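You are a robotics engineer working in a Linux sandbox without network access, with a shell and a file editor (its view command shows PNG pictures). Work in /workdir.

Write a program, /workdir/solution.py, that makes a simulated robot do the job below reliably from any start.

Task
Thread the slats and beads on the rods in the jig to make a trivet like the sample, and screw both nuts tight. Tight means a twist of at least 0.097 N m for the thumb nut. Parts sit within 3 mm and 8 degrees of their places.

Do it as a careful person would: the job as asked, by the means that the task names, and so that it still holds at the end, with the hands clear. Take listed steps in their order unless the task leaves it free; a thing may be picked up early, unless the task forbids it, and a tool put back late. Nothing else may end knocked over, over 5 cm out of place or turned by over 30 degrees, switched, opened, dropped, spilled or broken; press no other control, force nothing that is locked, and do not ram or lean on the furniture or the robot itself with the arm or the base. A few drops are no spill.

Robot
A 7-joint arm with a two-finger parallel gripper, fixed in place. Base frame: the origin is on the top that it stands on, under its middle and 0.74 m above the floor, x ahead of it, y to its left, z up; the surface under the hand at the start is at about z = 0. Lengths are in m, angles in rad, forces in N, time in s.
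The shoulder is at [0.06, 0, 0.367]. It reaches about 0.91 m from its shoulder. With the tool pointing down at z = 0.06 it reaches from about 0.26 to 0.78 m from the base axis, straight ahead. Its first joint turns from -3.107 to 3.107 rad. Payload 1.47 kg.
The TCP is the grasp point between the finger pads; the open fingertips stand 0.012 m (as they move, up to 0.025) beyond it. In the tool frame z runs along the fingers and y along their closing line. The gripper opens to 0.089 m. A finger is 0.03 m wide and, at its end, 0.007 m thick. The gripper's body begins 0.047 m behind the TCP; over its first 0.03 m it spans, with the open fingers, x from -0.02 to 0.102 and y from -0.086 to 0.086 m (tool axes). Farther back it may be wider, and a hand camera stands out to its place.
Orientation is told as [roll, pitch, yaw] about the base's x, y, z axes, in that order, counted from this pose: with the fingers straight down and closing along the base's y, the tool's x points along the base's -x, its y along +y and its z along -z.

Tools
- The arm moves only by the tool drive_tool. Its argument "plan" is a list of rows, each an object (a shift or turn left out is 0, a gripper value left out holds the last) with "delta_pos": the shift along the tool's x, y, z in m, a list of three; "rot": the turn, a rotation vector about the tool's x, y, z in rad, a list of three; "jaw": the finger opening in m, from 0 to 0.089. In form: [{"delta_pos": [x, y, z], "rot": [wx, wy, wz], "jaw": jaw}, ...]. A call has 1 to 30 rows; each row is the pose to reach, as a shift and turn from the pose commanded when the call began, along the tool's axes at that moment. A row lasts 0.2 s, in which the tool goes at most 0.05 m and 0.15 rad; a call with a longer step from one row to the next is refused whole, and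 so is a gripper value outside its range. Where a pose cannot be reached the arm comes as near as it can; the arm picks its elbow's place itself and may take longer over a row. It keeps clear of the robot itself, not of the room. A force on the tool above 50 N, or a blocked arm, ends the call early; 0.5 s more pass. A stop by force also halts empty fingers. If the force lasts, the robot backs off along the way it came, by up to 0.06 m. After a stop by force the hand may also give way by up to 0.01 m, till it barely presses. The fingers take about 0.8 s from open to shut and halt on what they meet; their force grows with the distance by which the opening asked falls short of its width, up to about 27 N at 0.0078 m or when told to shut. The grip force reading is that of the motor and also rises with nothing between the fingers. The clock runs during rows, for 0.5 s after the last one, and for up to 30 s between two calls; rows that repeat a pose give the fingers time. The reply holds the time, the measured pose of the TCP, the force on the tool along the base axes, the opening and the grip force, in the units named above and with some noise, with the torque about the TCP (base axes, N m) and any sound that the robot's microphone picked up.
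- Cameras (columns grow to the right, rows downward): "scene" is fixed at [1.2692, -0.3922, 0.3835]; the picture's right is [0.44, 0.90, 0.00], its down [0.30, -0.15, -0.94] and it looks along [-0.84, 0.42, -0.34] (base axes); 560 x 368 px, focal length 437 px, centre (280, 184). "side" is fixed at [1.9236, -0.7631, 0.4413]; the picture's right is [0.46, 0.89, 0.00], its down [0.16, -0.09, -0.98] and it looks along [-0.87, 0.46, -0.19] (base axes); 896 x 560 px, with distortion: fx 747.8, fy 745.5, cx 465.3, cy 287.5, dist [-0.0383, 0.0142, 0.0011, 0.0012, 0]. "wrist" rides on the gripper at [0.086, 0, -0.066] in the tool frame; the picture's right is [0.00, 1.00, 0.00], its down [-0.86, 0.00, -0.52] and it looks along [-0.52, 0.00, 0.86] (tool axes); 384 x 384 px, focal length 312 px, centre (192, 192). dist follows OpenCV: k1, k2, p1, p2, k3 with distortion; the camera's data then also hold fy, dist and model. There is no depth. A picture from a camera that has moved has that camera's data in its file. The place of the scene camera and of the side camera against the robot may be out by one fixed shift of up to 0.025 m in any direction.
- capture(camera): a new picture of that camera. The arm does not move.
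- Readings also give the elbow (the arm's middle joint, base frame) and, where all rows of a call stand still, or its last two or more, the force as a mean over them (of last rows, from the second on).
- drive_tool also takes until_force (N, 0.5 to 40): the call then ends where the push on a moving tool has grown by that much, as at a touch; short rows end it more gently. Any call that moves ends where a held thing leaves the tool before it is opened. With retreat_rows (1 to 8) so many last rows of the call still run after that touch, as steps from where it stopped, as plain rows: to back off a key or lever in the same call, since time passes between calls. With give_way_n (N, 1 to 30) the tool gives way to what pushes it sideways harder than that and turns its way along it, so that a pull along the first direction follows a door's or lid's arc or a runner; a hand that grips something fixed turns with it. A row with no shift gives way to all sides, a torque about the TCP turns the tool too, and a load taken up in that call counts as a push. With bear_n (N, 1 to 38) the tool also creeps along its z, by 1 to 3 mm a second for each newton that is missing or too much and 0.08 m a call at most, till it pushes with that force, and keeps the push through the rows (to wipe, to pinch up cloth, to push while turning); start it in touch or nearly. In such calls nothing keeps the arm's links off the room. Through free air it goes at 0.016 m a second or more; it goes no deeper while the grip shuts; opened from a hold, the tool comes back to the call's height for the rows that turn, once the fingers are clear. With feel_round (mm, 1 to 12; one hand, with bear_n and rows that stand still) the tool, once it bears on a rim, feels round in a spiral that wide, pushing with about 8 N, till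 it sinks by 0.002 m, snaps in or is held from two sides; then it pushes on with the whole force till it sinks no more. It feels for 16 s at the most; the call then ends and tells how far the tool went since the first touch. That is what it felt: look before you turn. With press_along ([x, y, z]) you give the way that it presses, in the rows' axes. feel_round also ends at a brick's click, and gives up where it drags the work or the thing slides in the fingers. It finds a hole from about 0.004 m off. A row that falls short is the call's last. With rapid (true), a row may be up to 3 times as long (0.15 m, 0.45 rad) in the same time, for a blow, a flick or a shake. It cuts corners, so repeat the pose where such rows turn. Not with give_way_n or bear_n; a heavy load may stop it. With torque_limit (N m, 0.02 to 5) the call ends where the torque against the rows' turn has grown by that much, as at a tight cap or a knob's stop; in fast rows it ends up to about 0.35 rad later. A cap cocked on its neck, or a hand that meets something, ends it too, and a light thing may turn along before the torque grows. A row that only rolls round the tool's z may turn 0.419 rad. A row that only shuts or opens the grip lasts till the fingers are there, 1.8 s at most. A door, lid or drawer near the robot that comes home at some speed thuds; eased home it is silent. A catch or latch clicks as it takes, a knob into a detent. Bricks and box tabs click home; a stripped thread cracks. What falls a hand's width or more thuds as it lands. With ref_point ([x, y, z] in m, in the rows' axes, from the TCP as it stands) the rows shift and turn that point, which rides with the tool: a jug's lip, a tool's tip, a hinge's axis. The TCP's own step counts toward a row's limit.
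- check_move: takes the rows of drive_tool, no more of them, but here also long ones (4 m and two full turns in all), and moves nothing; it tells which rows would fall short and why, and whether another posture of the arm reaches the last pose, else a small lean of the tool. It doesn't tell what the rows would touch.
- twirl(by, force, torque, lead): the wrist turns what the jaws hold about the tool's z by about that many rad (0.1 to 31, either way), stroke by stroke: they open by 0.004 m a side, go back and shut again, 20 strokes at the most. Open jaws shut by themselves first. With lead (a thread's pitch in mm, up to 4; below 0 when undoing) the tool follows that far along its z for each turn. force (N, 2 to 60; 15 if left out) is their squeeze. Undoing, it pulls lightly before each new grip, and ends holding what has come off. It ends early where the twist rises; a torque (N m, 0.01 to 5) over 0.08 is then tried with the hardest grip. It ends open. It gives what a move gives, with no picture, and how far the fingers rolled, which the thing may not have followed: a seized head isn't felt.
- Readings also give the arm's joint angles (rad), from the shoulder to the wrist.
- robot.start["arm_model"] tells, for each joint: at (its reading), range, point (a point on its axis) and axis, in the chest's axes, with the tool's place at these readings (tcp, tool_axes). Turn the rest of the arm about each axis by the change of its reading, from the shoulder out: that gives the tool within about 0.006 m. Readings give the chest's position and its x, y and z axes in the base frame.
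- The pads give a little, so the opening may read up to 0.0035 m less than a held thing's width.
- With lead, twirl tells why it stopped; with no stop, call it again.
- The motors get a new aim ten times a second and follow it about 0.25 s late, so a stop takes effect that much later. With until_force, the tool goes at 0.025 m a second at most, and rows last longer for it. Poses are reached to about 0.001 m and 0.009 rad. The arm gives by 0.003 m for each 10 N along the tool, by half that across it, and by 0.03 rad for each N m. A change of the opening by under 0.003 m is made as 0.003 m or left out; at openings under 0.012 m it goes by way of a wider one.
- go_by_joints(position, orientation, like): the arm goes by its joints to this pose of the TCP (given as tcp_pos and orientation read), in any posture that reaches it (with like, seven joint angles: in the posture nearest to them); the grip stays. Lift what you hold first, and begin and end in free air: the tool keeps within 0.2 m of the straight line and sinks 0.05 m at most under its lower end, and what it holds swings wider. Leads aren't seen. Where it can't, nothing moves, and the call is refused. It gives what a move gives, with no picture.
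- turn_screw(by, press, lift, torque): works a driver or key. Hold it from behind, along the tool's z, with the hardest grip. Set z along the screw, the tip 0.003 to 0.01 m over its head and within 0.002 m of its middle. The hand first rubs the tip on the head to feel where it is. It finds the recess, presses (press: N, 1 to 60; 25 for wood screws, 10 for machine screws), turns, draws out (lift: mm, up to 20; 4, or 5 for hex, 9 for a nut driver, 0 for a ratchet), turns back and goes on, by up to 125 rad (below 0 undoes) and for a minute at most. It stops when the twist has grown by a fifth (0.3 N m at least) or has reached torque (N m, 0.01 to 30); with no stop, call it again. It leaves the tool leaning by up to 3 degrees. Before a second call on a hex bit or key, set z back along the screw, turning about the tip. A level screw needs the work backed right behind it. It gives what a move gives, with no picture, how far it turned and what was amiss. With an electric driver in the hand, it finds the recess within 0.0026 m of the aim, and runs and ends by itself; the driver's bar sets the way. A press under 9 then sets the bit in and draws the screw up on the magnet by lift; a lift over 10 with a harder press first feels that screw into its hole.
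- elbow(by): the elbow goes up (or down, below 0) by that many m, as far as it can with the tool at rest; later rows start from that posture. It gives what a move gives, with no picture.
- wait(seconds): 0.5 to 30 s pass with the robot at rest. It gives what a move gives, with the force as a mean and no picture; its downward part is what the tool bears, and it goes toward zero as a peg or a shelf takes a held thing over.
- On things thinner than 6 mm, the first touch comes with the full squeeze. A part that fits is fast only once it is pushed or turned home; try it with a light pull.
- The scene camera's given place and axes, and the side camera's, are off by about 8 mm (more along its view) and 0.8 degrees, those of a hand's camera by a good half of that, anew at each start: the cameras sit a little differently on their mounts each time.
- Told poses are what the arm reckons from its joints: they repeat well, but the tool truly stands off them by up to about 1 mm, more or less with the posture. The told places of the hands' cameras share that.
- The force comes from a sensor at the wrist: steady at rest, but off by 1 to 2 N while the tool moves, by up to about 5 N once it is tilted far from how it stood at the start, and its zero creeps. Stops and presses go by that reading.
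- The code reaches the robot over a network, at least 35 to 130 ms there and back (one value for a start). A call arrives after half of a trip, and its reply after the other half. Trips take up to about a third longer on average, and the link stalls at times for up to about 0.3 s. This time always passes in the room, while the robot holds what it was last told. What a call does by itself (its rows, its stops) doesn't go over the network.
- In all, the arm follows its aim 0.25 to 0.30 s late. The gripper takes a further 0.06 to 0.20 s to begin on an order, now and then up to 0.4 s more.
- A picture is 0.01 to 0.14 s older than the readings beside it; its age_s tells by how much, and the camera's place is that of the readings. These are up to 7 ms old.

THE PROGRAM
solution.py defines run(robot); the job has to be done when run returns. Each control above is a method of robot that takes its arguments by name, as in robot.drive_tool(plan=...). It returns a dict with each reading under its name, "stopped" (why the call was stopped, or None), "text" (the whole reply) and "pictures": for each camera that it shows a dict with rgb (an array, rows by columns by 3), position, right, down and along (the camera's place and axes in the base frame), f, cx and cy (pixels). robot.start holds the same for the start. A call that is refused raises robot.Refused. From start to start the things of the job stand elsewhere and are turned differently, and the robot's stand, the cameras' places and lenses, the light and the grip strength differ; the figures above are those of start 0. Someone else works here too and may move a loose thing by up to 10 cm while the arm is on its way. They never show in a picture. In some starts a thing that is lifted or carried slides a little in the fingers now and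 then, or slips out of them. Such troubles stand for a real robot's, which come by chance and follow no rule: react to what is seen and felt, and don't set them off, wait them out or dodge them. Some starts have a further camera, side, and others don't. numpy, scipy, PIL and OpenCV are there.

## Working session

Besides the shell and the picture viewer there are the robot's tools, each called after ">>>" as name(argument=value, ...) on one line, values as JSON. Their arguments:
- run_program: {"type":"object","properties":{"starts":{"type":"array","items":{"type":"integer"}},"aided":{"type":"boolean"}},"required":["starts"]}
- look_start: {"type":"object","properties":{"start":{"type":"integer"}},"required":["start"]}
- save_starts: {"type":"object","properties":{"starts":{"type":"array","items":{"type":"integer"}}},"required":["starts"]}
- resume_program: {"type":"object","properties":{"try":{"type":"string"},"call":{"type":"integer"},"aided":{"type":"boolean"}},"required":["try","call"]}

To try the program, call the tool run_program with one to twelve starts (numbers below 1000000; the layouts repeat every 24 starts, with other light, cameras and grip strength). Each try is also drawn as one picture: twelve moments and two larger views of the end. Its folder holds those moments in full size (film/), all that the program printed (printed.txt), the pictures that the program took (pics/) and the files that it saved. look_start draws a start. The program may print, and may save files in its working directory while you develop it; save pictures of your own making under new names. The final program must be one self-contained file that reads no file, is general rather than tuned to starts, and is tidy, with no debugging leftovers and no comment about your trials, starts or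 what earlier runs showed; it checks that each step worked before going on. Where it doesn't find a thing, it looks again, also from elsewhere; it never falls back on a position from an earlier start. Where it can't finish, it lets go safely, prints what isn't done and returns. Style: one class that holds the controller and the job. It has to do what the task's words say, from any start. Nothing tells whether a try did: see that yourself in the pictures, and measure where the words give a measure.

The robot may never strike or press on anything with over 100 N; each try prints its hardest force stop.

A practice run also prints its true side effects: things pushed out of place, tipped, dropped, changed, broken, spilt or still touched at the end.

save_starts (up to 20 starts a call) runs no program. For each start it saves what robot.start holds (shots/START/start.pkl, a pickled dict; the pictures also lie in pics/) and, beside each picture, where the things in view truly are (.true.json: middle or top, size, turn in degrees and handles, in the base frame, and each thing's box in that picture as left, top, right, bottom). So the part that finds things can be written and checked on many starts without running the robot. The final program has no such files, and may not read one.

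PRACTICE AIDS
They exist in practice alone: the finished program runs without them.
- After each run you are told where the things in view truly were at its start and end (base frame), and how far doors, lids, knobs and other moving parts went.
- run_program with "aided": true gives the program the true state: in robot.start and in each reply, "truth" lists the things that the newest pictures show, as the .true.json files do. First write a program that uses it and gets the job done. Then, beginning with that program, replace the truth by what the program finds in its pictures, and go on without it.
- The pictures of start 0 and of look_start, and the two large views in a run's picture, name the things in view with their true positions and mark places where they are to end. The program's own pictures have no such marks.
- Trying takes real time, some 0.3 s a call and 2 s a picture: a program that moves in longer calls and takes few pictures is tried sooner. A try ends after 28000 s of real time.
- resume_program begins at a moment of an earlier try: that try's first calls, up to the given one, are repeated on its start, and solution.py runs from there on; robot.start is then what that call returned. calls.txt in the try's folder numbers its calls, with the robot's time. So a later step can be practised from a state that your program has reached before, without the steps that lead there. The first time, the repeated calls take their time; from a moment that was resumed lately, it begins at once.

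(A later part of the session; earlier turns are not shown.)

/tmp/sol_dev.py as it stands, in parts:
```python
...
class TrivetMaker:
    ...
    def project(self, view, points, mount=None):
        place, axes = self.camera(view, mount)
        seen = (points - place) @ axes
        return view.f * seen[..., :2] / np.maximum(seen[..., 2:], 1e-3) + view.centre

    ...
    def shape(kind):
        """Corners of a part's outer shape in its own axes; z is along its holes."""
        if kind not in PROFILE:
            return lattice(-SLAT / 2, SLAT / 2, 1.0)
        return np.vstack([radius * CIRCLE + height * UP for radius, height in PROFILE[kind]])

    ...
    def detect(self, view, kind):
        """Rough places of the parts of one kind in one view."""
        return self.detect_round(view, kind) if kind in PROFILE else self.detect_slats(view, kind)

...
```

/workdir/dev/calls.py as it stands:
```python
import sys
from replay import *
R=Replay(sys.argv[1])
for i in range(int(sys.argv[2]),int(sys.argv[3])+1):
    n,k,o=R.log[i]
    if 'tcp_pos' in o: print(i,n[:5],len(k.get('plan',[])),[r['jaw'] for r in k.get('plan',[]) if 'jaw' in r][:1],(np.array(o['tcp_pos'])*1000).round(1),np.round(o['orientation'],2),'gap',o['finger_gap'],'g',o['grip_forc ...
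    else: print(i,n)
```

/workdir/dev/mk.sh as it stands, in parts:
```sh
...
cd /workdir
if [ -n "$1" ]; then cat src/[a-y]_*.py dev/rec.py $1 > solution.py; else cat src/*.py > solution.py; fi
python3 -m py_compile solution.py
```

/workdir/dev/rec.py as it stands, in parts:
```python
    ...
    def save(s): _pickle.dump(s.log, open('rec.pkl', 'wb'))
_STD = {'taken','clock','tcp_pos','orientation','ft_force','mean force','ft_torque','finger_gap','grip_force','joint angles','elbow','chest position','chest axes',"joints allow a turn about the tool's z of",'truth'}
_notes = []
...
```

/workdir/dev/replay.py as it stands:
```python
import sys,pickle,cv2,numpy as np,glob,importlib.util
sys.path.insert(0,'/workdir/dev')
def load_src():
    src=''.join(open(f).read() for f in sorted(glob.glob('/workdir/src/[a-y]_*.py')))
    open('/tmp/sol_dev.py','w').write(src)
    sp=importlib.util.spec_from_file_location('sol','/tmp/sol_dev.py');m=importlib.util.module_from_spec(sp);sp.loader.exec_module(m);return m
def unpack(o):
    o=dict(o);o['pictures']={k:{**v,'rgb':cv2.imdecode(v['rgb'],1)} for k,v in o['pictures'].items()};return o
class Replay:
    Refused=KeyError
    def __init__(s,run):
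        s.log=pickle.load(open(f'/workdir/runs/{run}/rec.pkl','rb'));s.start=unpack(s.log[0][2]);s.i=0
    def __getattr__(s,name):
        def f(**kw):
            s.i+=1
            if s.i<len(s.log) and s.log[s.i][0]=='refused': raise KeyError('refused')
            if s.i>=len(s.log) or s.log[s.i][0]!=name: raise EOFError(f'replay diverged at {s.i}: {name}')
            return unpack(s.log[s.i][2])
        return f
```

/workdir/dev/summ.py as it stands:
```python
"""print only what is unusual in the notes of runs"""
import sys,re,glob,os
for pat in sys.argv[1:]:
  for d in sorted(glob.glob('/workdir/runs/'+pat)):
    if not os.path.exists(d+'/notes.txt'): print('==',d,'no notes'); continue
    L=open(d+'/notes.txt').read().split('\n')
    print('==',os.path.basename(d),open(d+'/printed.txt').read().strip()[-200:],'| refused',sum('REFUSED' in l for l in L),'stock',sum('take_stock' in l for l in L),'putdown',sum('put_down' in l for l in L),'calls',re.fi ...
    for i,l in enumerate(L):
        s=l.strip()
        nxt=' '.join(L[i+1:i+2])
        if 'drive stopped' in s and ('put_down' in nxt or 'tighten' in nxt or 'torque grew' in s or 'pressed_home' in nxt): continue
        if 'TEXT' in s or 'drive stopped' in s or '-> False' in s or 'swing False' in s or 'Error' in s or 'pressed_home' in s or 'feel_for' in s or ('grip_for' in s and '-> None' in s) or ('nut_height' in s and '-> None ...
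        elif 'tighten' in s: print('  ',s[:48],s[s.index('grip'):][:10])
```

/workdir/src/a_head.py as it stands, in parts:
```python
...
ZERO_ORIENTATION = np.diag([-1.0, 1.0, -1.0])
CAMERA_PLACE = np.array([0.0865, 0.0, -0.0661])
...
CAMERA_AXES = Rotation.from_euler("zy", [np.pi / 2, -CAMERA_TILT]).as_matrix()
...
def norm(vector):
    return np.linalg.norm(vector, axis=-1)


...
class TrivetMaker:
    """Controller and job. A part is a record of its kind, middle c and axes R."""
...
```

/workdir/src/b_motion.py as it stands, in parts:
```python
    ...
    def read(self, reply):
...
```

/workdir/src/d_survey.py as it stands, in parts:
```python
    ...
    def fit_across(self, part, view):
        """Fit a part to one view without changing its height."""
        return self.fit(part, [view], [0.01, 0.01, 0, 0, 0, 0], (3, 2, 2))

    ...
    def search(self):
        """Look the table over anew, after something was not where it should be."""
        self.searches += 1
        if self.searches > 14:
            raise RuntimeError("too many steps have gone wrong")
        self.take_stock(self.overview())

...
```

```bash
cd /workdir && python3 dev/summ.py '018_*' | cut -c1-200 | head -150
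```

```text
== 018_start0 Not finished: no pale part could be picked up. Still to be fitted: 2 x nut, 1 x pale. | refused 13 stock 13 putdown 3 calls 784
   #108 pressed_home(bead, [628.2  77.5   0. ], 0.0265) -> True
   #251 pressed_home(dark, [580.2  77.7   0. ], 0.0667) -> True
   #474 pressed_home(bead, [532.2  77.8   0. ], 0.1369) -> True
   #530 grip_for(pale[892.1 -53.5  16. ] y73 t13 m0.90 h0.67 v3) -> None
   #530 pick(pale[892.1 -53.5  16. ] y73 t13 m0.90 h0.67 v3) -> False gap 24.8 held None
   #553 grip_for(pale[893.1 -54.1  16.6] y73 t13 m0.92 h0.63 v3) -> None
   #553 pick(pale[893.1 -54.1  16.6] y73 t13 m0.92 h0.63 v3) -> False gap 88.8 held None
   #574 grip_for(pale[893.1 -53.6  16.6] y73 t13 m0.92 h0.65 v3) -> None
   #574 pick(pale[893.1 -53.6  16.6] y73 t13 m0.92 h0.65 v3) -> False gap 88.8 held None
   #595 grip_for(pale[893.  -55.   16.4] y73 t13 m0.92 h0.65 v3) -> None
   #595 pick(pale[893.  -55.   16.4] y73 t13 m0.92 h0.65 v3) -> False gap 88.8 held None
   #616 grip_for(pale[892.4 -54.1  17.2] y73 t14 m0.90 h0.63 v3) -> None
   #616 pick(pale[892.4 -54.1  17.2] y73 t14 m0.90 h0.63 v3) -> False gap 88.8 held None
   #637 grip_for(pale[892.9 -53.7  16.2] y73 t13 m0.91 h0.71 v3) -> None
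   #637 pick(pale[892.9 -53.7  16.2] y73 t13 m0.91 h0.71 v3) -> False gap 88.8 held None
   #658 grip_for(pale[893.6 -54.5  16.2] y73 t13 m0.89 h0.61 v3) -> None
   #658 pick(pale[893.6 -54.5  16.2] y73 t13 m0.89 h0.61 v3) -> False gap 88.8 held None
   #679 grip_for(pale[893.3 -54.3  16.5] y73 t13 m0.89 h0.67 v3) -> None
   #679 pick(pale[893.3 -54.3  16.5] y73 t13 m0.89 h0.67 v3) -> False gap 88.8 held None
   #700 grip_for(pale[893.8 -54.3  16.8] y73 t13 m0.89 h0.53 v3) -> None
   #700 pick(pale[893.8 -54.3  16.8] y73 t13 m0.89 h0.53 v3) -> False gap 88.8 held None
   #721 grip_for(pale[893.5 -54.3  16.6] y73 t13 m0.92 h0.65 v3) -> None
   #721 pick(pale[893.5 -54.3  16.6] y73 t13 m0.92 h0.65 v3) -> False gap 88.8 held None
   #742 grip_for(pale[893.3 -53.7  17. ] y73 t13 m0.91 h0.65 v3) -> None
   #742 pick(pale[893.3 -53.7  17. ] y73 t13 m0.91 h0.65 v3) -> False gap 88.8 held None
   #763 grip_for(pale[893.  -52.4  16.8] y73 t14 m0.85 h0.40 v3) -> None
   #763 pick(pale[893.  -52.4  16.8] y73 t14 m0.85 h0.40 v3) -> False gap 88.8 held None
== 018_start10 Not finished: a part is jammed on the rods. Still to be fitted: 8 x bead, 2 x nut, 3 x pale, 2 x dark. | refused 3 stock 2 putdown 0 calls 225
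   #107 pressed_home(bead, [527.9 -71.6   0. ], 0.0265) -> False
   #220 seen_seated(pale, [480.  -71.7   0. ], 0.0391) -> False
   #225 drive stopped at [480.2 -77.   93.4] aim [479.98 -76.95  88.79] F [-0.5  0.1  1.5] stopped in row 26: the force on the tool changed by as much as was asked; the commanded po
== 018_start11 The trivet is built and both nuts are tight. | refused 6 stock 4 putdown 8 calls 1084
   #68 drive stopped at [478.1 -71.7 200.4] aim [477.98 -71.59 196.8 ] F [-0.1 -0.4  0.2] stopped in row 6: the force on the tool changed by as much as was asked; the commanded pos
   #115 pressed_home(bead, [573.5 -71.2   0. ], 0.0265) -> True
   #274 pressed_home(dark, [525.5 -71.4   0. ], 0.0667) -> True
   #292 check_held() -> False bead[-0.1  0.  21.8] y0 t0 m0.80 h1.21 v9
   #292 start_on_rods([477.4 -71.6   0. ], 0.0050) -> False
   #342 drive stopped at [477.1 -72.  201.6] aim [476.82 -71.59 197.2 ] F [-1.2 -0.5  0. ] stopped in row 6: the force on the tool changed by as much as was asked; the commanded pos
   #347 drive stopped at [476.4 -71.3 200.9] aim [476.34 -71.6  196.6 ] F [-1.2 -0.3 -0.6] stopped in row 6: the force on the tool changed by as much as was asked; the commanded pos
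   #352 drive stopped at [477.6 -71.5 202.1] aim [477.76 -71.59 195.9 ] F [-1.2 -0.4 -0.1] stopped in row 5: the force on the tool changed by as much as was asked; the commanded pos
   #380 check_held() -> False bead[-0.4  0.  21.8] y-90 t0 m0.83 h1.36 v5
   #380 start_on_rods([573.5 -71.2   0. ], 0.0050) -> False
   #483 check_held() -> False bead[-0.1  0.  22.2] y-90 t0 m0.85 h1.39 v5
   #483 start_on_rods([477.4 -71.6   0. ], 0.0050) -> False
   #532 drive stopped at [479.2 -71.6 201.8] aim [478.87 -71.59 197.7 ] F [-1.1 -0.1  0.2] stopped in row 6: the force on the tool changed by as much as was asked; the commanded pos
   #644 drive stopped at [479.7 -71.6 201.7] aim [479.73 -71.58 197.6 ] F [-0.8 -0.8  0. ] stopped in row 6: the force on the tool changed by as much as was asked; the commanded pos
   #665 pressed_home(bead, [477.4 -71.6   0. ], 0.1369) -> True
   #688 drive stopped at [578.1 -71.2 202.1] aim [577.64 -71.22 197.6 ] F [-1.4 -0.7  0.1] stopped in row 6: the force on the tool changed by as much as was asked; the commanded pos
   #767 drive stopped at [479.4 -71.8 202.2] aim [478.97 -71.59 198.7 ] F [-0.6 -0.6 -0.3] stopped in row 5: the force on the tool changed by as much as was asked; the commanded pos
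   #768 TEXT the tool went since the first touch: [-0.0017, 0.0002, -0.0055]
   #768 feel_for_hole() -> True [477.6 -71.6 196.7] chest axes: [[1.0, 0.0, 0.0], [0.0, 1.0, 0.0], [0.0, 0.0, 1.0]]
   #901 tighten([477.4 -71.6   0. ], 0.1741) -> 0.1 grip 28.1 
   #942 drive stopped at [575.4 -71.5 201.8] aim [574.89 -71.23 198.3 ] F [-0.9 -0.8 -0.4] stopped in row 5: the force on the tool changed by as much as was asked; the commanded pos
   #943 TEXT the tool went since the first touch: [-0.0006, 0.0007, -0.0049]
   #943 feel_for_hole() -> True [575.  -70.9 196.7] chest axes: [[1.0, 0.0, 0.0001], [0.0, 1.0, 0.0], [-0.0001, 0.0, 1.0]]
   #1084 tighten([573.5 -71.2   0. ], 0.1737) -> 0. grip 27.8 
== 018_start17 Not finished: no dark part could be picked up. Still to be fitted: 2 x bead, 2 x nut, 1 x pale, 1 x dark. | refused 15 stock 15 putdown 1 calls 855
   #114 pressed_home(bead, [628.2  78.4   0. ], 0.0265) -> True
   #124 measure(pale[748.9  12.8   7.5] y88 t0 m0.86 h1.29 v8, [3]) -> False TRUE dark slat [709.  59.   9.] y-89 t14
   #124 pick(pale[748.9  12.8   7.5] y88 t0 m0.86 h1.29 v8) -> False gap 30.4 held None
   #169 drive stopped at [598.1  78.5 126.7] aim [597.87  78.4  104.27] F [-0.3  0.1  0. ] stopped in row 17: the force on the tool changed by as much as was asked; the commanded po
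   #240 measure(dark[708.8  60.8   9.2] y91 t14 m0.89 h1.35 v6, [3]) -> False TRUE dark slat [709.  59.   9.] y-89 t14
   #240 pick(dark[708.8  60.8   9.2] y91 t14 m0.89 h1.35 v6) -> False gap 24.3 held None
   #317 pressed_home(dark, [580.2  78.4   0. ], 0.0667) -> True
   #476 measure(dark[709.9  59.    7.5] y91 t0 m0.62 h1.00 v6, [3]) -> False TRUE dark slat [709.  59.   9.] y-89 t14
   #476 pick(dark[709.9  59.    7.5] y91 t0 m0.62 h1.00 v6) -> False gap 30.4 held None
   #512 measure(dark[709.7  59.1   7.5] y91 t0 m0.61 h0.98 v8, [3]) -> False TRUE dark slat [709.  59.   9.] y-89 t14
   #512 pick(dark[709.7  59.1   7.5] y91 t0 m0.61 h0.98 v8) -> False gap 29.4 held None
   #544 measure(dark[709.7  59.1   7.5] y91 t0 m0.61 h0.99 v6, [3]) -> False TRUE dark slat [709.  59.   9.] y-89 t14
   #544 pick(dark[709.7  59.1   7.5] y91 t0 m0.61 h0.99 v6) -> False gap 30.1 held None
   #576 measure(dark[709.4  59.3   7.5] y91 t0 m0.60 h0.97 v6, [3]) -> False TRUE dark slat [709.  59.   9.] y-89 t14
   #576 pick(dark[709.4  59.3   7.5] y91 t0 m0.60 h0.97 v6) -> False gap 30.1 held None
   #608 measure(dark[709.5  59.    7.5] y91 t0 m0.60 h0.98 v6, [3]) -> False TRUE dark slat [709.  59.   9.] y-89 t14
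   #608 pick(dark[709.5  59.    7.5] y91 t0 m0.60 h0.98 v6) -> False gap 30.1 held None
   #640 measure(dark[709.9  58.9   7.5] y91 t0 m0.64 h1.06 v6, [3]) -> False TRUE dark slat [709.  59.   9.] y-89 t14
   #640 pick(dark[709.9  58.9   7.5] y91 t0 m0.64 h1.06 v6) -> False gap 29.4 held None
   #672 measure(dark[709.7  59.    7.5] y91 t0 m0.62 h1.00 v6, [3]) -> False TRUE dark slat [709.  59.   9.] y-89 t14
   #672 pick(dark[709.7  59.    7.5] y91 t0 m0.62 h1.00 v6) -> False gap 30.4 held None
   #704 measure(dark[709.6  59.3   7.5] y91 t0 m0.60 h1.01 v6, [3]) -> False TRUE dark slat [709.  59.   9.] y-89 t14
   #704 pick(dark[709.6  59.3   7.5] y91 t0 m0.60 h1.01 v6) -> False gap 30.4 held None
   #736 measure(dark[709.5  59.    7.5] y91 t0 m0.62 h1.05 v6, [3]) -> False TRUE dark slat [709.  59.   9.] y-89 t14
   #736 pick(dark[709.5  59.    7.5] y91 t0 m0.62 h1.05 v6) -> False gap 30.4 held None
   #768 measure(dark[709.8  59.    7.5] y91 t0 m0.61 h1.04 v6, [3]) -> False TRUE dark slat [709.  59.   9.] y-89 t14
   #768 pick(dark[709.8  59.    7.5] y91 t0 m0.61 h1.04 v6) -> False gap 29.4 held None
   #800 measure(dark[709.5  58.9   7.5] y91 t0 m0.60 h1.01 v6, [3]) -> False TRUE dark slat [709.  59.   9.] y-89 t14
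   #800 pick(dark[709.5  58.9   7.5] y91 t0 m0.60 h1.01 v6) -> False gap 30.4 held None
   #832 measure(dark[709.7  59.1   7.5] y91 t0 m0.60 h1.07 v6, [3]) -> False TRUE dark slat [709.  59.   9.] y-89 t14
   #832 pick(dark[709.7  59.1   7.5] y91 t0 m0.60 h1.07 v6) -> False gap 30.4 held None
== 018_start2 Not finished: a part is jammed on the rods. Still to be fitted: 8 x bead, 2 x nut, 3 x pale, 2 x dark. | refused 3 stock 2 putdown 0 calls 231
   #109 pressed_home(bead, [628.1 -72.4   0. ], 0.0265) -> False
   #226 seen_seated(pale, [580.  -71.9   0. ], 0.0391) -> False
   #231 drive stopped at [580.7 -77.1  93.7] aim [579.98 -77.11  88.79] F [-0.5  0.2  1.6] stopped in row 26: the force on the tool changed by as much as was asked; the commanded po
== 018_start21 The trivet is built and both nuts are tight. | refused 1 stock 3 putdown 2 calls 865
   #104 pressed_home(bead, [ 323.1 -424.1    0. ], 0.0265) -> True
   #202 drive stopped at [ 302.  -403.   119.2] aim [ 301.66 -402.66  104.96] F [-0.4  0.5  0.7] stopped in row 18: the force on the tool changed by as much as was asked; the commanded po
   #215 pressed_home(dark, [ 289.1 -390.1    0. ], 0.0667) -> True
   #318 drive stopped at [ 257.9 -359.8  199.8] aim [ 257.81 -358.88  141.2 ] F [-0.1  0.2  0.9] stopped in row 2: the force on the tool changed by as much as was asked; the commanded pos
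   #333 measure(bead[ 109.7 -500.7    6.3] y0 t0 m0.88 h1.01 v6, [3]) -> False TRUE thumb nut [ 148. -470.    9.] y-152 t0
   #333 pick(bead[ 109.7 -500.7    6.3] y0 t0 m0.88 h1.01 v6) -> False gap 27.5 held None
   #466 pressed_home(bead, [ 255.1 -356.1    0. ], 0.1369) -> True
   #470 TEXT stops so far: 1, the hardest at 50 N
   #470 TEXT stopped in row 5: the force on the tool passed its limit at 50 N (the readings are from after the stop); the commanded pose is now the measured one
   #470 drive stopped at [240.1 -61.  177.8] aim [177.04 -58.02  70.39] F [ 0.5  0.4 -0.1] stopped in row 5: the force on the tool passed its limit at 50 N (the readings are from af
   #470 pick(bead[150.2 -57.    6.3] y0 t0 m0.91 h0.89 v3) -> False gap 28.5 held None
   #471 TEXT stops so far: 1, the hardest at 50 N
   #472 TEXT stops so far: 1, the hardest at 50 N
   #473 TEXT stops so far: 1, the hardest at 50 N
   #475 TEXT stops so far: 1, the hardest at 50 N
   #477 TEXT stops so far: 1, the hardest at 50 N
   #479 TEXT stops so far: 1, the hardest at 50 N
   #481 TEXT stops so far: 1, the hardest at 50 N
   #483 TEXT stops so far: 1, the hardest at 50 N
   #485 TEXT stops so far: 1, the hardest at 50 N
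   #487 TEXT stops so far: 1, the hardest at 50 N
   #489 TEXT stops so far: 1, the hardest at 50 N
   #491 TEXT stops so far: 1, the hardest at 50 N
   #493 TEXT stops so far: 1, the hardest at 50 N
   #494 TEXT stops so far: 1, the hardest at 50 N
   #495 TEXT stops so far: 1, the hardest at 50 N
   #496 TEXT stops so far: 1, the hardest at 50 N
   #498 TEXT stops so far: 1, the hardest at 50 N
   #500 TEXT stops so far: 1, the hardest at 50 N
   #502 TEXT stops so far: 1, the hardest at 50 N
   #503 TEXT stops so far: 1, the hardest at 50 N
   #504 TEXT stops so far: 1, the hardest at 50 N
   #505 TEXT stops so far: 1, the hardest at 50 N
   #506 TEXT stops so far: 1, the hardest at 50 N
   #507 TEXT stops so far: 1, the hardest at 50 N
   #508 TEXT stops so far: 1, the hardest at 50 N
   #509 TEXT stops so far: 1, the hardest at 50 N
   #509 drive stopped at [ 323.2 -222.3   31.7] aim [ 323.17 -222.62   25.5 ] F [0.5 0.6 0.4] stopped in row 17: the force on the tool changed by as much as was asked; the commanded po
   #510 TEXT stops so far: 1, the hardest at 50 N
   #511 TEXT stops so far: 1, the hardest at 50 N
   #512 TEXT stops so far: 1, the hardest at 50 N
   #513 TEXT stops so far: 1, the hardest at 50 N
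   #514 TEXT stops so far: 1, the hardest at 50 N
   #515 TEXT stops so far: 1, the hardest at 50 N
   #516 TEXT stops so far: 1, the hardest at 50 N
   #518 TEXT stops so far: 1, the hardest at 50 N
   #520 TEXT stops so far: 1, the hardest at 50 N
   #522 TEXT stops so far: 1, the hardest at 50 N
   #523 TEXT stops so far: 1, the hardest at 50 N
   #524 TEXT stops so far: 1, the hardest at 50 N
   #525 TEXT stops so far: 1, the hardest at 50 N
   #526 TEXT stops so far: 1, the hardest at 50 N
   #527 TEXT stops so far: 1, the hardest at 50 N
   #528 TEXT stops so far: 1, the hardest at 50 N
   #530 TEXT stops so far: 1, the hardest at 50 N
   #531 TEXT stops so far: 1, the hardest at 50 NTraceback (most recent call last):
  File "/workdir/dev/summ.py", line 12, in <module>
    if 'TEXT' in s or 'drive stopped' in s or '-> False' in s or 'swing False' in s or 'Error' in s or 'pressed_home' in s or 'feel_for' in s or ('grip_for' in s and '-> None' in s) or ('nut_height' in s and '-> None' in s): print('  ',s[:190])
                                                                                                                                                                                                                                 ~~~~~^^^^^^^^^^^^^^
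BrokenPipeError: [Errno 32] Broken pipe
```

```bash
cd /workdir && python3 - <<'E'
s=open('dev/summ.py').read()
s=s.replace("    for i,l in enumerate(L):\n","    L=[l for l in L if 'stops so far' not in l]; seen={}\n    for i,l in enumerate(L):\n")
s=s.replace("print('  ',s[:190])","""
            s=re.sub(r'stopped in row (\\d+): the force on the tool changed.*',r'guard row \\1',s); key=re.sub(r'\\d{1,2}\\.\\d*|#\\d+|\\bv\\d+|y-?\\d+|t\\d+','',s)[:40]; seen[key]=seen.get(key,0)+1
            if seen[key]<=2 and not (re.search(r'pick\\(.*False',s) and ('-> False' in L[i-1] or '-> None' in L[i-1])): print('  ',re.sub(r' +',' ',s)[:150])""")
open('dev/summ.py','w').write(s)
s=open('dev/rec.py').read()
s=s.replace("_STD = {'taken',","_STD = {'taken','stops so far',")
open('dev/rec.py','w').write(s)
E
python3 dev/summ.py '018_start21' 018_start23 018_start4 | tail -n +7
```

```text
   #466 pressed_home(bead, [ 255.1 -356.1 0. ], 0.1369) -> True
   #470 TEXT stopped in row 5: the force on the tool passed its limit at 50 N (the readings are from after the stop); the commanded pose is now the measu
   #470 drive stopped at [240.1 -61. 177.8] aim [177.04 -58.02 70.39] F [ 0.5 0.4 -0.1] stopped in row 5: the force on the tool passed its limit at 50 N 
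   #470 pick(bead[150.2 -57. 6.3] y0 t0 m0.91 h0.89 v3) -> False gap 28.5 held None
   #717 tighten([ 255.1 -356.1    0. ], 0.1734) ->  grip 28.1 
   #864 tighten([ 323.1 -424.1    0. ], 0.1737) ->  grip 27.7 
== 018_start23 Not finished: too many steps have gone wrong. Still to be fitted: 2 x bead, 2 x nut, 1 x pale. | refused 39 stock 15 putdown 5 calls 1380
   #109 pressed_home(bead, [578.5 28.5 0. ], 0.0265) -> True
   #289 pressed_home(dark, [530.5 27.9 0. ], 0.0667) -> True
   #377 TEXT the forearm leant on something, up to 38 N
   #377 TEXT hardest press of base, trunk or arm so far: 37 N
   #377 drive stopped at [675.3 143.4 29.6] aim [674.73 143.44 23.66] F [ 0.1 -0.8 0.7] guard row 17
   #378 TEXT hardest press of base, trunk or arm so far: 37 N
   #504 drive stopped at [324.3 162.7 29.2] aim [324.07 162.48 23.8 ] F [ 0.3 -0.2 -0.3] guard row 17
   #543 pressed_home(bead, [482.5 27.4 0. ], 0.1369) -> False
   #572 TEXT out of reach, approached as far as the arm can: row 10 (row 10: the arm would meet the robot's body; short by 0.02 m and 0.122 rad)
   #572 drive stopped at [ 56. 127.4 313.4] aim [ 67.76 -250.67 313.9 ] F [ 0.3 -0.2 -0.3] None
   #572 swing False drive_tool [ 67.76 -250.67 313.9 ] [ 1.27 -1.47 0.19 2.93 0.2 1.68 0.6 ] None
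   #574 TEXT out of reach, approached as far as the arm can: row 1 (row 1: the arm would meet the robot's body; short by 0.031 m and 0.122 rad)
   #574 drive stopped at [ 56. 127.6 313.5] aim [ 195.27 -211.19 313.9 ] F [ 0.3 -0.1 -0.2] None
   #574 swing False drive_tool [ 195.27 -211.19 313.9 ] [ 1.27 -1.47 0.19 2.93 0.2 1.68 0.6 ] None
   #626 drive stopped at [323.8 162.3 30.4] aim [323.75 162.19 25.7 ] F [ 0.3 0.3 -0.1] guard row 18
   #718 drive stopped at [482.3 27.4 177.5] aim [482.09 27.37 166.6 ] F [ 0.3 -0.1 0.7] guard row 7
   #727 seen_seated(bead, [482.5 27.4 0. ], 0.1369) -> False
   #734 pressed_home(bead, [482.5 27.4 0. ], 0.1369) -> False
   #771 TEXT the forearm leant on something, up to 22 N
   #771 TEXT stopped: the arm was blocked (forearm on the robot's body); the commanded pose is now the measured one
   #771 swing False go_by_joints [334.28 -72.52 360. ] [-1.32 -0.83 0.41 2.47 0.18 1.82 -0.12] the arm was blocked (forearm on the robot's body); the com
   #815 drive stopped at [ 63.9 126.7 307.5] aim [ 94.65 -262.78 294.55] F [ 0.3 -0.1 -0.5] None
   #815 swing False drive_tool [ 94.65 -262.78 294.55] [ 1.32 -1.5 0.23 2.96 0.15 1.66 0.65] None
   #817 drive stopped at [ 63.8 127. 307.8] aim [ 137.22 -253.56 294.55] F [ 0.2 -0.2 -0.5] None
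   #817 swing False drive_tool [ 137.22 -253.56 294.55] [ 1.32 -1.5 0.23 2.95 0.15 1.66 0.64] None
   #1251 TEXT stopped: the arm was blocked; the commanded pose is now the measured one
   #1251 swing False go_by_joints [334.28 -72.52 360. ] [-1.26 -0.82 0.45 2.27 0.06 1.61 -0.32] the arm was blocked; the commanded pose is now the measur
   #1253 TEXT stopped: the arm was blocked (arm near the robot's body); the commanded pose is now the measured one
   #1253 swing False go_by_joints [305.89 86.21 360. ] [-1.26 -0.82 0.45 2.27 0.06 1.61 -0.32] the arm was blocked (arm near the robot's body); the comma
   #1268 grip_for(bead[ 112.8 -114.3 28.9] y164 t90 m0.65 h0.21 v2) -> None
   #1349 drive stopped at [162.4 -90.9 305.9] aim [106.56 259.01 294.55] F [ 0. -0.7 0.1] None
   #1349 swing False drive_tool [106.56 259.01 294.55] [-0.3 -1.62 -0.26 2.99 -0.29 1.67 -0.22] None
== 018_start4 The trivet is built and both nuts are tight. | refused 6 stock 3 putdown 4 calls 933
   #106 pressed_home(bead, [578.4 -71.9 0. ], 0.0265) -> True
   #116 measure(pale[ 668.5 -164.7 13.5] y171 t7 m0.78 h0.97 v7, [3]) -> False TRUE pale slat [ 624. -213. 8.] y-18 t0
   #257 pressed_home(dark, [530.4 -71.9 0. ], 0.0667) -> True
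   #516 pressed_home(bead, [482.4 -71.9 0. ], 0.1369) -> True
   #659 drive stopped at [483.5 -72.1 201.9] aim [483.03 -71.9 199.3 ] F [-0.8 -0.2 -0.5] guard row 5
   #660 TEXT the tool went since the first touch: [-0.002, 0.0004, -0.0053]
   #660 feel_for_hole() -> True [481.5 -71.8 196.8] chest axes: [[1.0, 0.0, 0.0001], [0.0, 1.0, 0.0], [-0.0001, 0.0, 1.0]]
   #784 tighten([482.4 -71.9   0. ], 0.1740) -> 0.1 grip 27.6 
   #933 tighten([578.4 -71.9   0. ], 0.1733) -> 0.1 grip 28.3 
```

```bash
cd /workdir/dev && python3 calls.py 018_start2 101 109 | cut -c1-150; python3 calls.py 018_start10 101 107 | cut -c1-150; python3 calls.py 018_start0 102 108 | cut -c1-150; grep -h measure_jig ../runs/018_*/notes.txt
```

```text
101 drive 2 [] [ 639.3 -258.2  253.2] [ 0.   -0.3   1.63] gap 0.026 g 0.0 F [0.0, 0.1, 0.0] [-0.03, 0.0, -0.01] t 132.4 None
102 capture
103 drive 2 [] [ 639.6 -258.8  288.3] [ 0.   -0.3   1.63] gap 0.0264 g 0.0 F [0.1, -0.1, -0.4] [0.02, 0.02, 0.0] t 133.6 None
104 go_by 0 [] [627.8 -77.4 290.3] [-0.   -0.72  1.56] gap 0.026 g 0.0 F [0.1, 0.2, -0.1] [-0.03, 0.03, 0.02] t 134.9 None
105 drive 3 [] [627.9 -77.3 215.3] [-0.   -0.72  1.56] gap 0.026 g 0.1 F [-0.1, 0.2, 0.1] [-0.07, -0.01, 0.0] t 136.1 None
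106 drive 29 [] [628.5 -77.5  74.4] [-0.   -0.72  1.56] gap 0.026 g 0.0 F [-0.1, 0.4, 0.1] [-0.07, 0.0, 0.0] t 142.5 None
107 drive 1 [] [619.3 -77.7  73.3] [-0.   -0.72  1.56] gap 0.026 g 0.0 F [0.2, 0.1, 0.3] [-0.07, 0.04, 0.03] t 143.4 None
108 drive 6 [] [620.6 -77.7  62.7] [-0.   -0.72  1.56] gap 0.0264 g 0.9 F [2.1, 0.3, 1.1] [-0.07, -0.04, 0.02] t 145.2 None
109 drive 2 [] [628.3 -77.3  75.7] [-0.   -0.72  1.56] gap 0.026 g 0.1 F [0.3, 0.2, 0.3] [-0.08, 0.04, 0.03] t 146.2 None
101 drive 2 [] [ 541.4 -258.1  288.4] [-0.   -0.3   1.64] gap 0.0256 g 0.0 F [0.0, 0.2, 0.0] [-0.03, 0.0, 0.01] t 122.6 None
102 go_by 0 [] [527.6 -76.7 289.9] [ 0.   -0.72  1.58] gap 0.0256 g 0.0 F [-0.2, 0.3, 0.0] [-0.05, 0.0, -0.04] t 124.0 None
103 drive 3 [] [528.1 -76.9 215.1] [-0.   -0.72  1.58] gap 0.0256 g 0.1 F [0.0, 0.4, 0.1] [-0.06, 0.0, -0.01] t 125.2 None
104 drive 29 [] [527.8 -77.   73.8] [-0.   -0.72  1.58] gap 0.0256 g 0.0 F [-0.1, 0.2, 0.1] [-0.05, -0.01, -0.01] t 131.6 None
105 drive 1 [] [519.2 -76.8  73.6] [-0.   -0.72  1.58] gap 0.0256 g 0.0 F [-0.3, 0.4, -0.2] [-0.03, -0.02, -0.02] t 132.6 None
106 drive 6 [] [520.2 -77.1  62.1] [-0.   -0.72  1.58] gap 0.026 g 0.5 F [1.8, 0.3, 0.9] [-0.03, -0.08, -0.03] t 134.4 None
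107 drive 2 [] [527.6 -76.8  76. ] [ 0.   -0.72  1.58] gap 0.0256 g 0.0 F [-0.3, 0.4, 0.1] [-0.07, -0.04, -0.04] t 135.4 None
102 drive 2 [] [ 641.1 -108.2  288. ] [ 0.   -0.3   1.64] gap 0.0256 g 0.0 F [0.2, 0.3, -0.6] [-0.01, 0.06, 0.03] t 130.1 None
103 go_by 0 [] [628.1  72.6 289.9] [-0.   -0.72  1.57] gap 0.0256 g 0.1 F [0.3, -0.2, -0.4] [0.07, 0.05, 0.05] t 131.6 None
104 drive 3 [] [628.7  72.4 215.3] [-0.   -0.72  1.57] gap 0.0256 g 0.0 F [0.3, 0.1, -0.7] [0.06, 0.06, 0.04] t 132.8 None
105 drive 29 [] [628.1  72.3  73.6] [-0.   -0.72  1.57] gap 0.0256 g 0.0 F [0.2, 0.0, -0.5] [0.05, 0.04, 0.03] t 139.2 None
106 drive 1 [] [619.5  72.   73.8] [-0.   -0.72  1.57] gap 0.0256 g 0.2 F [0.5, 0.1, -0.4] [0.03, 0.08, 0.06] t 140.2 None
107 drive 6 [] [620.9  72.   67.9] [-0.01 -0.72  1.58] gap 0.0256 g 0.1 F [0.2, 0.1, 0.4] [0.04, 0.04, 0.02] t 142.3 stopped in row 6: the force on
108 drive 2 [] [626.7  72.4  74.7] [ 0.   -0.72  1.57] gap 0.0256 g 0.0 F [0.2, -0.1, -0.7] [0.08, 0.05, 0.03] t 143.3 None
#47 measure_jig([13], [6]) -> None mount [-2.6  6.6  4.8  1.8 -0.2 -7.4] rods [532.2  77.8   0. ] [628.2  77.5   0. ] 
#47 measure_jig([13], [6]) -> None mount [2.5 2.2 2.8 1.1 1.3 0.3] rods [432.  -71.9   0. ] [527.9 -71.6   0. ] 
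#47 measure_jig([13], [6]) -> None mount [ -3.8  -0.8 -11.9   6.7   3.9  -0.2] rods [477.4 -71.6   0. ] [573.5 -71.2   0. ] 
#47 measure_jig([13], [6]) -> None mount [-2.1  4.9  1.6 -2.5 -8.  -0.6] rods [532.1  78.4   0. ] [628.2  78.4   0. ] 
#47 measure_jig([13], [6]) -> None mount [ 3.4 -2.8  3.1 -1.2 -8.2  1.8] rods [532.  -71.4   0. ] [628.1 -72.4   0. ] 
#46 measure_jig([13], [6]) -> None mount [-4.8  1.   9.2 -8.2 -5.8  1.6] rods [ 255.1 -356.1    0. ] [ 323.1 -424.1    0. ] 
#47 measure_jig([13], [6]) -> None mount [ 2.8 -0.6 -0.5  9.8 -4.   3.2] rods [482.5  27.4   0. ] [578.5  28.5   0. ] 
#47 measure_jig([13], [6]) -> None mount [-0.2 -2.7  0.6 -7.2 -3.2  3.1] rods [482.4 -71.9   0. ] [578.4 -71.9   0. ] 
```

```bash
cd /workdir/dev && cat > t_cal.py <<'E'
from dbg import *
import sys
for run in sys.argv[1:]:
    R=Replay(run); m=TrivetMaker(R)
    keep={}
    cal=m.calibrate
    class Stop(Exception): pass
    def c(views): keep['v']=views; cal(views); raise Stop
    m.calibrate=c
    # replay by captures only
    caps=[i for i,l in enumerate(R.log) if l[0]=='capture'][:17]
    def view(i):
        j=max(k for k in range(i) if 'finger_gap' in R.log[k][2]); m.read(R.log[j][2])
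        return m.view(unpack(R.log[i][2])['pictures']['wrist'])
    views=[view(i) for i in caps]
    wood=[v.hue[cv2.erode((v.warm>0.55).astype(np.uint8),np.ones((15,15)))>0] for v in views[:11]]
    m.wood_hue=np.median(np.concatenate(wood))
    cal(views)
    T={}
    for i in caps:
        for t in R.log[i][2].get('truth',[]): T[(t['name'],tuple(np.round(t['centre'],2)))]=t
    B=np.array([t['centre'] for t in T.values() if 'bead' in t['name']])
    # mount from truth
    obs=[]
    for v in views:
        for b in m.detect(v,'bead'):
            b=m.fit_across(b,v); k=norm((B-b.c)[:,:2]).argmin()
            if norm((B[k]-b.c)[:2])<0.012 and b.match>0.6: obs.append((v,k,m.project(v,b.c)))
    f=lambda x: np.concatenate([m.project(v,B[k]+[0,0,0.0003]+x[6:9],x[:6])-px for v,k,px in obs])
    r=least_squares(f,np.zeros(9),loss='soft_l1',f_scale=0.5,x_scale=1e-3)
    print(run,'cal',m.mount*1000,'truthfit',r.x*1000,'n',len(obs),'res %.2f'%np.median(abs(r.fun)),'f',views[0].f,views[0].centre)
E
python3 t_cal.py 018_start11 018_start21 018_start0; grep -E "measure\(|check_held" ../runs/018_start11/notes.txt | head -16 | cut -c1-170
```

```text
018_start11 cal [ -3.81  -0.84 -11.93   6.73   3.9   -0.24] truthfit [ -3.59  -0.84 -11.31   6.26   3.92  -0.47  -4.6    0.74  -0.83] n 85 res 0.21 f 311.6 [191.5 191.5]
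018_start21 cal [-4.78  0.98  9.23 -8.23 -5.81  1.62] truthfit [ -4.36   0.52  10.5  -10.11  -4.67   1.56   0.12   0.28  -0.83] n 88 res 0.25 f 311.6 [191.5 191.5]
018_start0 cal [-2.64  6.64  4.82  1.77 -0.16 -7.38] truthfit [-2.04  6.45  5.93 -0.23  0.36 -7.74  0.02 -0.18 -0.86] n 91 res 0.18 f 311.6 [191.5 191.5]
  #57 measure(bead[ 389.  -122.4    6.3] y0 t0 m0.86 h1.27 v12, [3]) -> True TRUE black bead [ 394. -123.    6.] y-68 t0 
  #65 check_held() -> True bead[-0.6  0.  21.5] y172 t0 m0.50 h1.27 v12 
  #70 check_held() -> True bead[ 0.3  0.  20.1] y82 t0 m0.70 h1.27 v12 
  #88 measure(bead[643.5  21.4   6.3] y0 t0 m0.83 h1.28 v8, [3]) -> True TRUE black bead [648.  21.   6.] y-21 t0 
  #96 check_held() -> True bead[-1.3  0.  22.2] y6 t0 m0.62 h1.28 v8 
  #125 measure(pale[ 523.2 -174.7    7.5] y145 t0 m0.83 h1.45 v10, [3]) -> True TRUE pale slat [ 528. -175.    8.] y-36 t0 
  #133 check_held() -> True pale[ 0.1  0.  19.9] y-180 t0 m0.87 h1.45 v10 
  #151 measure(bead[419.9  29.    6.3] y0 t0 m0.83 h1.31 v13, [3]) -> True TRUE black bead [424.  28.   6.] y37 t0 
  #159 check_held() -> True bead[-0.2  0.  21.7] y126 t0 m0.54 h1.31 v13 
  #181 measure(bead[ 405.7 -184.4    6.3] y0 t0 m0.86 h1.35 v9, [3]) -> True TRUE black bead [ 410. -185.    6.] y-104 t0 
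  #189 check_held() -> True bead[-1.4  0.  21.7] y-104 t0 m0.63 h1.35 v9 
  #208 measure(dark[ 705.6 -185.1   15.1] y96 t9 m0.83 h1.05 v7, [3]) -> True TRUE dark slat [ 710. -186.   14.] y-84 t11 
  #228 measure(dark[856.7 -65.6  14.9] y3 t6 m0.93 h1.00 v4, [3]) -> True TRUE dark slat [861. -66.  16.] y3 t7 
  #248 measure(dark[540.2  20.2   7.5] y2 t0 m0.79 h1.41 v0, [3]) -> True TRUE dark slat [544.  20.   8.] y2 t0 
  #256 check_held() -> True dark[ 0.1  0.  21.1] y0 t0 m0.81 h1.41 v0 
  #284 measure(bead[488.3  63.1   6.3] y0 t0 m0.80 h1.21 v9, [3]) -> True TRUE black bead [493.  63.   6.] y127 t0 
```

```bash
cd /workdir/dev && cat > t_bias.py <<'E'
from dbg import *
import sys
for run in sys.argv[1:]:
    R=Replay(run); m=TrivetMaker(R)
    def bias(pic,o):
        m.read(o); axes=np.column_stack([pic["right"],pic["down"],pic["along"]]); Rr=Rotation.from_matrix(axes@CAMERA_AXES.T).as_matrix()
        return (pic['position']-Rr@CAMERA_PLACE-m.p)*1000
    out=[bias(R.log[0][2]['pictures']['wrist'],R.log[0][2])]
    caps=[i for i,l in enumerate(R.log) if l[0]=='capture']
    B=[]
    for i in caps:
        j=max(k for k in range(i) if 'finger_gap' in R.log[k][2]); B.append(bias(R.log[i][2]['pictures']['wrist'],R.log[j][2]))
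    B=np.array(B); j=caps[0]-1
    print(run,'start',out[0],'first',B[0],R.log[j][0],'median',np.median(B,0),'p95 dev',np.percentile(norm(B-np.median(B,0)),95).round(2),'max',norm(B-np.median(B,0)).max().round(1))
print(R.log[caps[0]][2].keys())
E
python3 t_bias.py 018_start11 018_start21 018_start0 018_start23 018_start4 018_start2 018_start17; python3 calls.py 018_start11 0 4 | cut -c1-120
```

```text
018_start11 start [-3.98 -0.91 -2.27] first [ 4.42 -1.28  0.09] go_by_joints median [ 3.49 -1.35 -2.19] p95 dev 4.57 max 6.0
018_start21 start [0.53 0.47 0.11] first [0.19 0.27 0.23] go_by_joints median [0.51 0.53 0.18] p95 dev 0.74 max 1.7
018_start0 start [ 0.46 -0.24 -0.06] first [ 0.02 -0.39 -0.09] go_by_joints median [ 0.33 -0.46  0.14] p95 dev 0.68 max 1.6
018_start23 start [-0.38 -0.62  0.32] first [-0.23 -0.7  -0.15] go_by_joints median [-0.26 -0.67 -0.09] p95 dev 0.75 max 1.8
018_start4 start [-0.39  0.7   0.11] first [-0.78  0.7  -0.12] go_by_joints median [-0.44  0.71  0.13] p95 dev 0.54 max 1.0
018_start2 start [0.49 0.66 0.09] first [0.71 0.64 0.19] go_by_joints median [0.61 0.54 0.08] p95 dev 0.58 max 0.7
018_start17 start [ 0.36 -0.57 -0.02] first [ 0.14 -0.92 -0.04] go_by_joints median [ 0.09 -0.72  0.03] p95 dev 0.65 max 1.5
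dict_keys(['stopped', 'text', 'taken', 'truth', 'pictures'])
0 start 0 [] [453.2  94.7 317.5] [0. 0. 0.] gap 0.0889 g 0.0 F [0.0, 0.0, 0.0] [0.0, 0.0, 0.0] t 0.0 None
1 drive 4 [] [452.5  94.5 419.7] [0. 0. 0.] gap 0.0889 g 0.1 F [-0.3, 0.0, 0.0] [0.01, -0.04, 0.0] t 1.5 None
2 go_by 0 [] [417.  -49.3 419.7] [0.   0.54 3.02] gap 0.0889 g 0.0 F [-0.6, -0.3, -0.3] [0.04, -0.1, 0.03] t 5.0 None
3 capture
4 refused
```

```bash
cd /workdir/dev && ls ../shots | wc -l && python3 - <<'E'
from dbg import *
import os
for s in sorted(map(int,os.listdir('/workdir/shots'))):
    d=pickle.load(open(f'/workdir/shots/{s}/start.pkl','rb')); pic=d['pictures']['wrist']
    R=Rotation.from_euler('xyz',d['orientation']).as_matrix()@ZERO_ORIENTATION
    axes=np.column_stack([pic["right"],pic["down"],pic["along"]])
    print(s,((pic['position']-np.array(d['tcp_pos']))@R-CAMERA_PLACE)*1000,np.degrees(Rotation.from_matrix(CAMERA_AXES.T@R.T@axes).as_rotvec()),pic['f'],pic['cx'],pic['cy'],pic['rgb'].shape,[k for k in pic if k not in ('rgb','position','right','down','along','f','cx','cy')])
E
```

```text
24
0 [-0.5 -0.2 -0. ] [ 0.04 -0.03 -0.02] 311.6 192.0 192.0 (384, 384, 3) ['age_s']
1 [-0.67 -0.6  -0.13] [-0.03 -0.    0.01] 311.6 192.0 192.0 (384, 384, 3) ['age_s']
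2 [-0.5   0.53 -0.1 ] [0.01 0.09 0.05] 311.6 192.0 192.0 (384, 384, 3) ['age_s']
3 [ 0.  -0.9  0.2] [0.02 0.   0.07] 311.6 192.0 192.0 (384, 384, 3) ['age_s']
4 [ 0.4  0.6 -0.1] [-0.01  0.05 -0.02] 311.6 192.0 192.0 (384, 384, 3) ['age_s']
5 [-0.83  0.43 -0.47] [ 0.01 -0.03  0.05] 311.6 192.0 192.0 (384, 384, 3) ['age_s']
6 [ 0.4   0.17 -0.5 ] [-0.02  0.08  0.01] 311.6 192.0 192.0 (384, 384, 3) ['age_s']
7 [ 0.4  0.6 -0. ] [-0.05 -0.06  0.03] 311.6 192.0 192.0 (384, 384, 3) ['age_s']
8 [0.33 0.9  0.07] [-0.09 -0.07 -0.  ] 311.6 192.0 192.0 (384, 384, 3) ['age_s']
9 [ 0.6  -0.27  0.1 ] [ 0.06 -0.07 -0.05] 311.6 192.0 192.0 (384, 384, 3) ['age_s']
10 [-0.37 -0.83 -0.13] [-0.07  0.01  0.12] 311.6 192.0 192.0 (384, 384, 3) ['age_s']
11 [ 4.  -0.8  2.3] [-0.02 -0.07 -0.01] 311.6 192.0 192.0 (384, 384, 3) ['age_s']
12 [ 0.2  -0.53  0.1 ] [-0.05 -0.03  0.11] 311.6 192.0 192.0 (384, 384, 3) ['age_s']
13 [ 0.53  0.43 -0.03] [-0.07  0.04 -0.07] 311.6 192.0 192.0 (384, 384, 3) ['age_s']
14 [-0.5 -0.4  0. ] [-0.08 -0.05  0.03] 311.6 192.0 192.0 (384, 384, 3) ['age_s']
15 [ 0.4  0.6 -0.2] [ 0.07 -0.13 -0.06] 311.6 192.0 192.0 (384, 384, 3) ['age_s']
16 [-0.97 -0.79 -0.13] [-0.01  0.01  0.02] 311.6 192.0 192.0 (384, 384, 3) ['age_s']
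17 [-0.3 -0.7  0.1] [-0.05  0.07 -0.  ] 311.6 192.0 192.0 (384, 384, 3) ['age_s']
18 [-0.9  0.7 -0.4] [ 0.   -0.07 -0.07] 311.6 192.0 192.0 (384, 384, 3) ['age_s']
19 [0.6  0.57 0.  ] [-0.04 -0.1   0.06] 311.6 192.0 192.0 (384, 384, 3) ['age_s']
20 [-0.1  0.4  0.5] [-0.04 -0.04  0.01] 311.6 192.0 192.0 (384, 384, 3) ['age_s']
21 [-0.6  0.4 -0.2] [ 0.06  0.02 -0.05] 311.6 192.0 192.0 (384, 384, 3) ['age_s']
22 [-0.5 -0.9 -0.1] [-0.06 -0.1  -0.02] 311.6 192.0 192.0 (384, 384, 3) ['age_s']
23 [ 0.57 -0.46 -0.07] [-0.16 -0.06  0.06] 311.6 192.0 192.0 (384, 384, 3) ['age_s']
```

```bash
cd /workdir/dev && cat > jl.py <<'E'
import sys
from replay import *
R=Replay(sys.argv[1])
for i in range(int(sys.argv[2]),int(sys.argv[3])+1):
    n,k,o=R.log[i]
    if 'tcp_pos' in o: print(i,n[:5],len(k.get('plan',[])),(np.array(o['tcp_pos'])*1000).round(),np.round(o['orientation'],2),'J',np.round(o['joint angles'],2),'like',np.round(k.get('like',[]),2),'t',o['clock'],str(o['stopped'])[:20])
    elif n!='capture': print(i,n,np.round(k['position'],2),np.round(k['like'],2))
E
python3 jl.py 018_start21 466 472; grep -A8 '#493 take_stock' ../runs/018_start21/notes.txt | grep -v 'stops so' | head -8;  grep 'grip_for(bead\[1[45]' ../runs/018_start21/notes.txt | cut -c1-140; python3 jl.py 018_start21 494 509;  python3 jl.py 018_start23 372 379
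```

```text
466 drive 2 [ 251. -360.  186.] [ 0.   -0.72  0.78] J [-1.34  0.32 -0.04  2.14  0.63  1.22  0.59] like [] t 655.1 None
467 drive 4 [ 251. -359.  289.] [ 0.   -0.72  0.78] J [-1.34  0.13 -0.07  2.06  0.58  1.44  0.73] like [] t 657.1 None
468 go_by 0 [303. -63. 289.] [ 0.   -0.52  3.1 ] J [-0.19 -0.25  0.    2.4  -0.07  1.51 -0.12] like [-0.18 -0.25  0.    2.4  -0.07  1.51 -0.12] t 659.2 None
469 drive 2 [304. -64. 289.] [ 0.   -0.52  3.1 ] J [-0.19 -0.25  0.01  2.4  -0.07  1.51 -0.12] like [] t 660.5 None
470 drive 8 [240. -61. 178.] [ 0.   -0.52  3.1 ] J [-0.21 -0.23 -0.02  2.76 -0.11  1.13 -0.11] like [] t 662.1 stopped in row 5: th
471 drive 5 [305. -64. 289.] [ 0.   -0.53  3.1 ] J [-0.18 -0.24  0.    2.4  -0.07  1.51 -0.12] like [] t 663.8 None
472 go_by 0 [  42. -343.  380.] [-0.    0.3   1.61] J [-1.6  -0.71 -0.03  2.59  0.01  0.97 -0.1 ] like [-1.64 -0.71  0.    2.59  0.04  0.97 -0.13] t 666.2 None
  #466 grip_for(bead[150.2 -57.    6.3] y0 t0 m0.91 h0.89 v3) -> pose[155. -57.  31.] tilt 30 gap 28 cost 20.3 room 1.4 sq False  
  #492 grip_for(bead[150.  -57.    6.3] y0 t0 m0.92 h0.93 v3) -> pose[154. -57.  31.] tilt 30 gap 28 cost 19.7 room 1.5 sq False  
  #501 grip_for(bead[150.7 -57.3   6.3] y0 t0 m0.86 h1.27 v3) -> pose[155. -58.  31.] tilt 30 gap 28 cost 21.8 room 1.2 sq False  
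494 drive 2 [303. -63. 289.] [ 0.   -0.53  3.1 ] J [-0.19 -0.25  0.01  2.4  -0.07  1.51 -0.12] like [] t 692.6 None
495 drive 8 [177. -58.  71.] [ 0.   -0.52  3.1 ] J [-0.26  0.07 -0.06  2.97 -0.23  0.62 -0.05] like [] t 694.9 None
496 drive 3 [191. -18.  92.] [ 0.   -0.53  3.1 ] J [-0.15 -0.04  0.05  2.97 -0.04  0.74 -0.02] like [] t 696.1 None
498 drive 4 [187. -99.  92.] [ 0.   -0.53  3.1 ] J [-0.34  0.01 -0.12  2.91 -0.3   0.74 -0.14] like [] t 697.7 None
500 drive 3 [176. -58.  71.] [ 0.   -0.53  3.1 ] J [-0.26  0.07 -0.05  2.97 -0.23  0.62 -0.05] like [] t 699.2 None
502 drive 2 [177. -58.  71.] [ 0.   -0.53  3.1 ] J [-0.26  0.07 -0.05  2.97 -0.23  0.62 -0.05] like [] t 701.2 None
503 drive 1 [165. -58.  49.] [ 0.   -0.53  3.1 ] J [-0.26  0.19 -0.08  2.98 -0.3   0.49 -0.01] like [] t 702.9 None
504 drive 5 [155. -58.  32.] [ 0.   -0.53  3.1 ] J [-0.25  0.29 -0.12  2.99 -0.36  0.39  0.03] like [] t 704.5 None
505 drive 2 [155. -58.  32.] [ 0.   -0.53  3.1 ] J [-0.25  0.29 -0.12  2.99 -0.36  0.39  0.03] like [] t 706.0 None
506 drive 9 [306. -64. 292.] [ 0.   -0.53  3.1 ] J [-0.2  -0.24  0.02  2.39 -0.07  1.52 -0.12] like [] t 709.1 None
507 go_by 0 [ 323. -223.  291.] [ 0.   -0.53  2.44] J [-0.46  0.07 -0.25  2.06  0.01  1.55 -0.01] like [-0.7   0.06  0.    2.06 -0.    1.55  0.  ] t 710.6 None
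508 drive 7 [ 323. -223.   61.] [ 0.   -0.53  2.44] J [-0.49  0.54 -0.21  2.19  0.13  0.96 -0.1 ] like [] t 712.7 None
509 drive 18 [ 323. -222.   32.] [ 0.   -0.53  2.44] J [-0.5   0.62 -0.19  2.17  0.15  0.9  -0.12] like [] t 716.8 stopped in row 17: t
372 drive 6 [ 808. -120.   36.] [0.17 0.51 2.3 ] J [-0.02  1.42 -0.06  0.7  -0.57  0.88  1.21] like [] t 514.4 None
373 drive 2 [ 808. -120.   36.] [0.17 0.51 2.3 ] J [-0.02  1.42 -0.07  0.7  -0.57  0.88  1.21] like [] t 515.8 None
374 drive 8 [ 808. -121.  296.] [0.18 0.51 2.29] J [-0.01  1.02 -0.04  0.71 -0.48  1.23  0.99] like [] t 519.2 None
375 go_by 0 [674. 143. 290.] [-0.    0.61 -2.91] J [ 0.22  0.27  0.01  2.08  0.    0.18 -0.01] like [ 0.23  0.28  0.    2.08  0.    0.18 -0.  ] t 521.8 None
376 drive 7 [675. 144.  60.] [-0.    0.61 -2.91] J [ 0.22  0.84  0.01  2.   -0.   -0.31 -0.  ] like [] t 523.8 None
377 drive 18 [675. 143.  30.] [-0.    0.61 -2.91] J [ 0.22  0.93  0.01  1.96 -0.   -0.35 -0.  ] like [] t 527.9 stopped in row 17: t
378 drive 2 [675. 144.  30.] [-0.    0.61 -2.91] J [ 0.22  0.93  0.01  1.96 -0.   -0.35 -0.  ] like [] t 529.1 None
379 drive 12 [664. 141.  48.] [-0.    0.61 -2.91] J [ 0.22  0.86  0.01  2.03 -0.   -0.36 -0.  ] like [] t 532.1 None
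```

```bash
cd /workdir && ls runs/018_start23/film runs/018_start21/film | head -40; python3 -c "
import json;print(open('runs/018_start23/calls.txt').read().split('\n')[375][:200])"
```

```text
runs/018_start21/film:
00_0s.png
01_46s.png
02_92s.png
03_154s.png
04_217s.png
05_333s.png
06_458s.png
07_660s.png
08_774s.png
09_953s.png
10_1118s.png
11_1351s.png

runs/018_start23/film:
00_0s.png
01_48s.png
02_102s.png
03_192s.png
04_311s.png
05_482s.png
06_695s.png
07_856s.png
08_1055s.png
09_1382s.png
10_1702s.png
11_1988s.png
376 529.1 s drive_tool
```

```bash
cd /workdir && python3 - <<'E'
import cv2,numpy as np
a=[cv2.imread(f) for f in ('runs/018_start21/film/00_0s.png','runs/018_start21/film/07_660s.png','runs/018_start21/film/08_774s.png','runs/018_start23/film/05_482s.png')]
print(a[0].shape)
a=[cv2.resize(x,(640,int(640*x.shape[0]/x.shape[1]))) for x in a]
cv2.imwrite('view/f.png',np.vstack([np.hstack(a[:2]),np.hstack(a[2:])]))
E
```

```text
(400, 640, 3)
```

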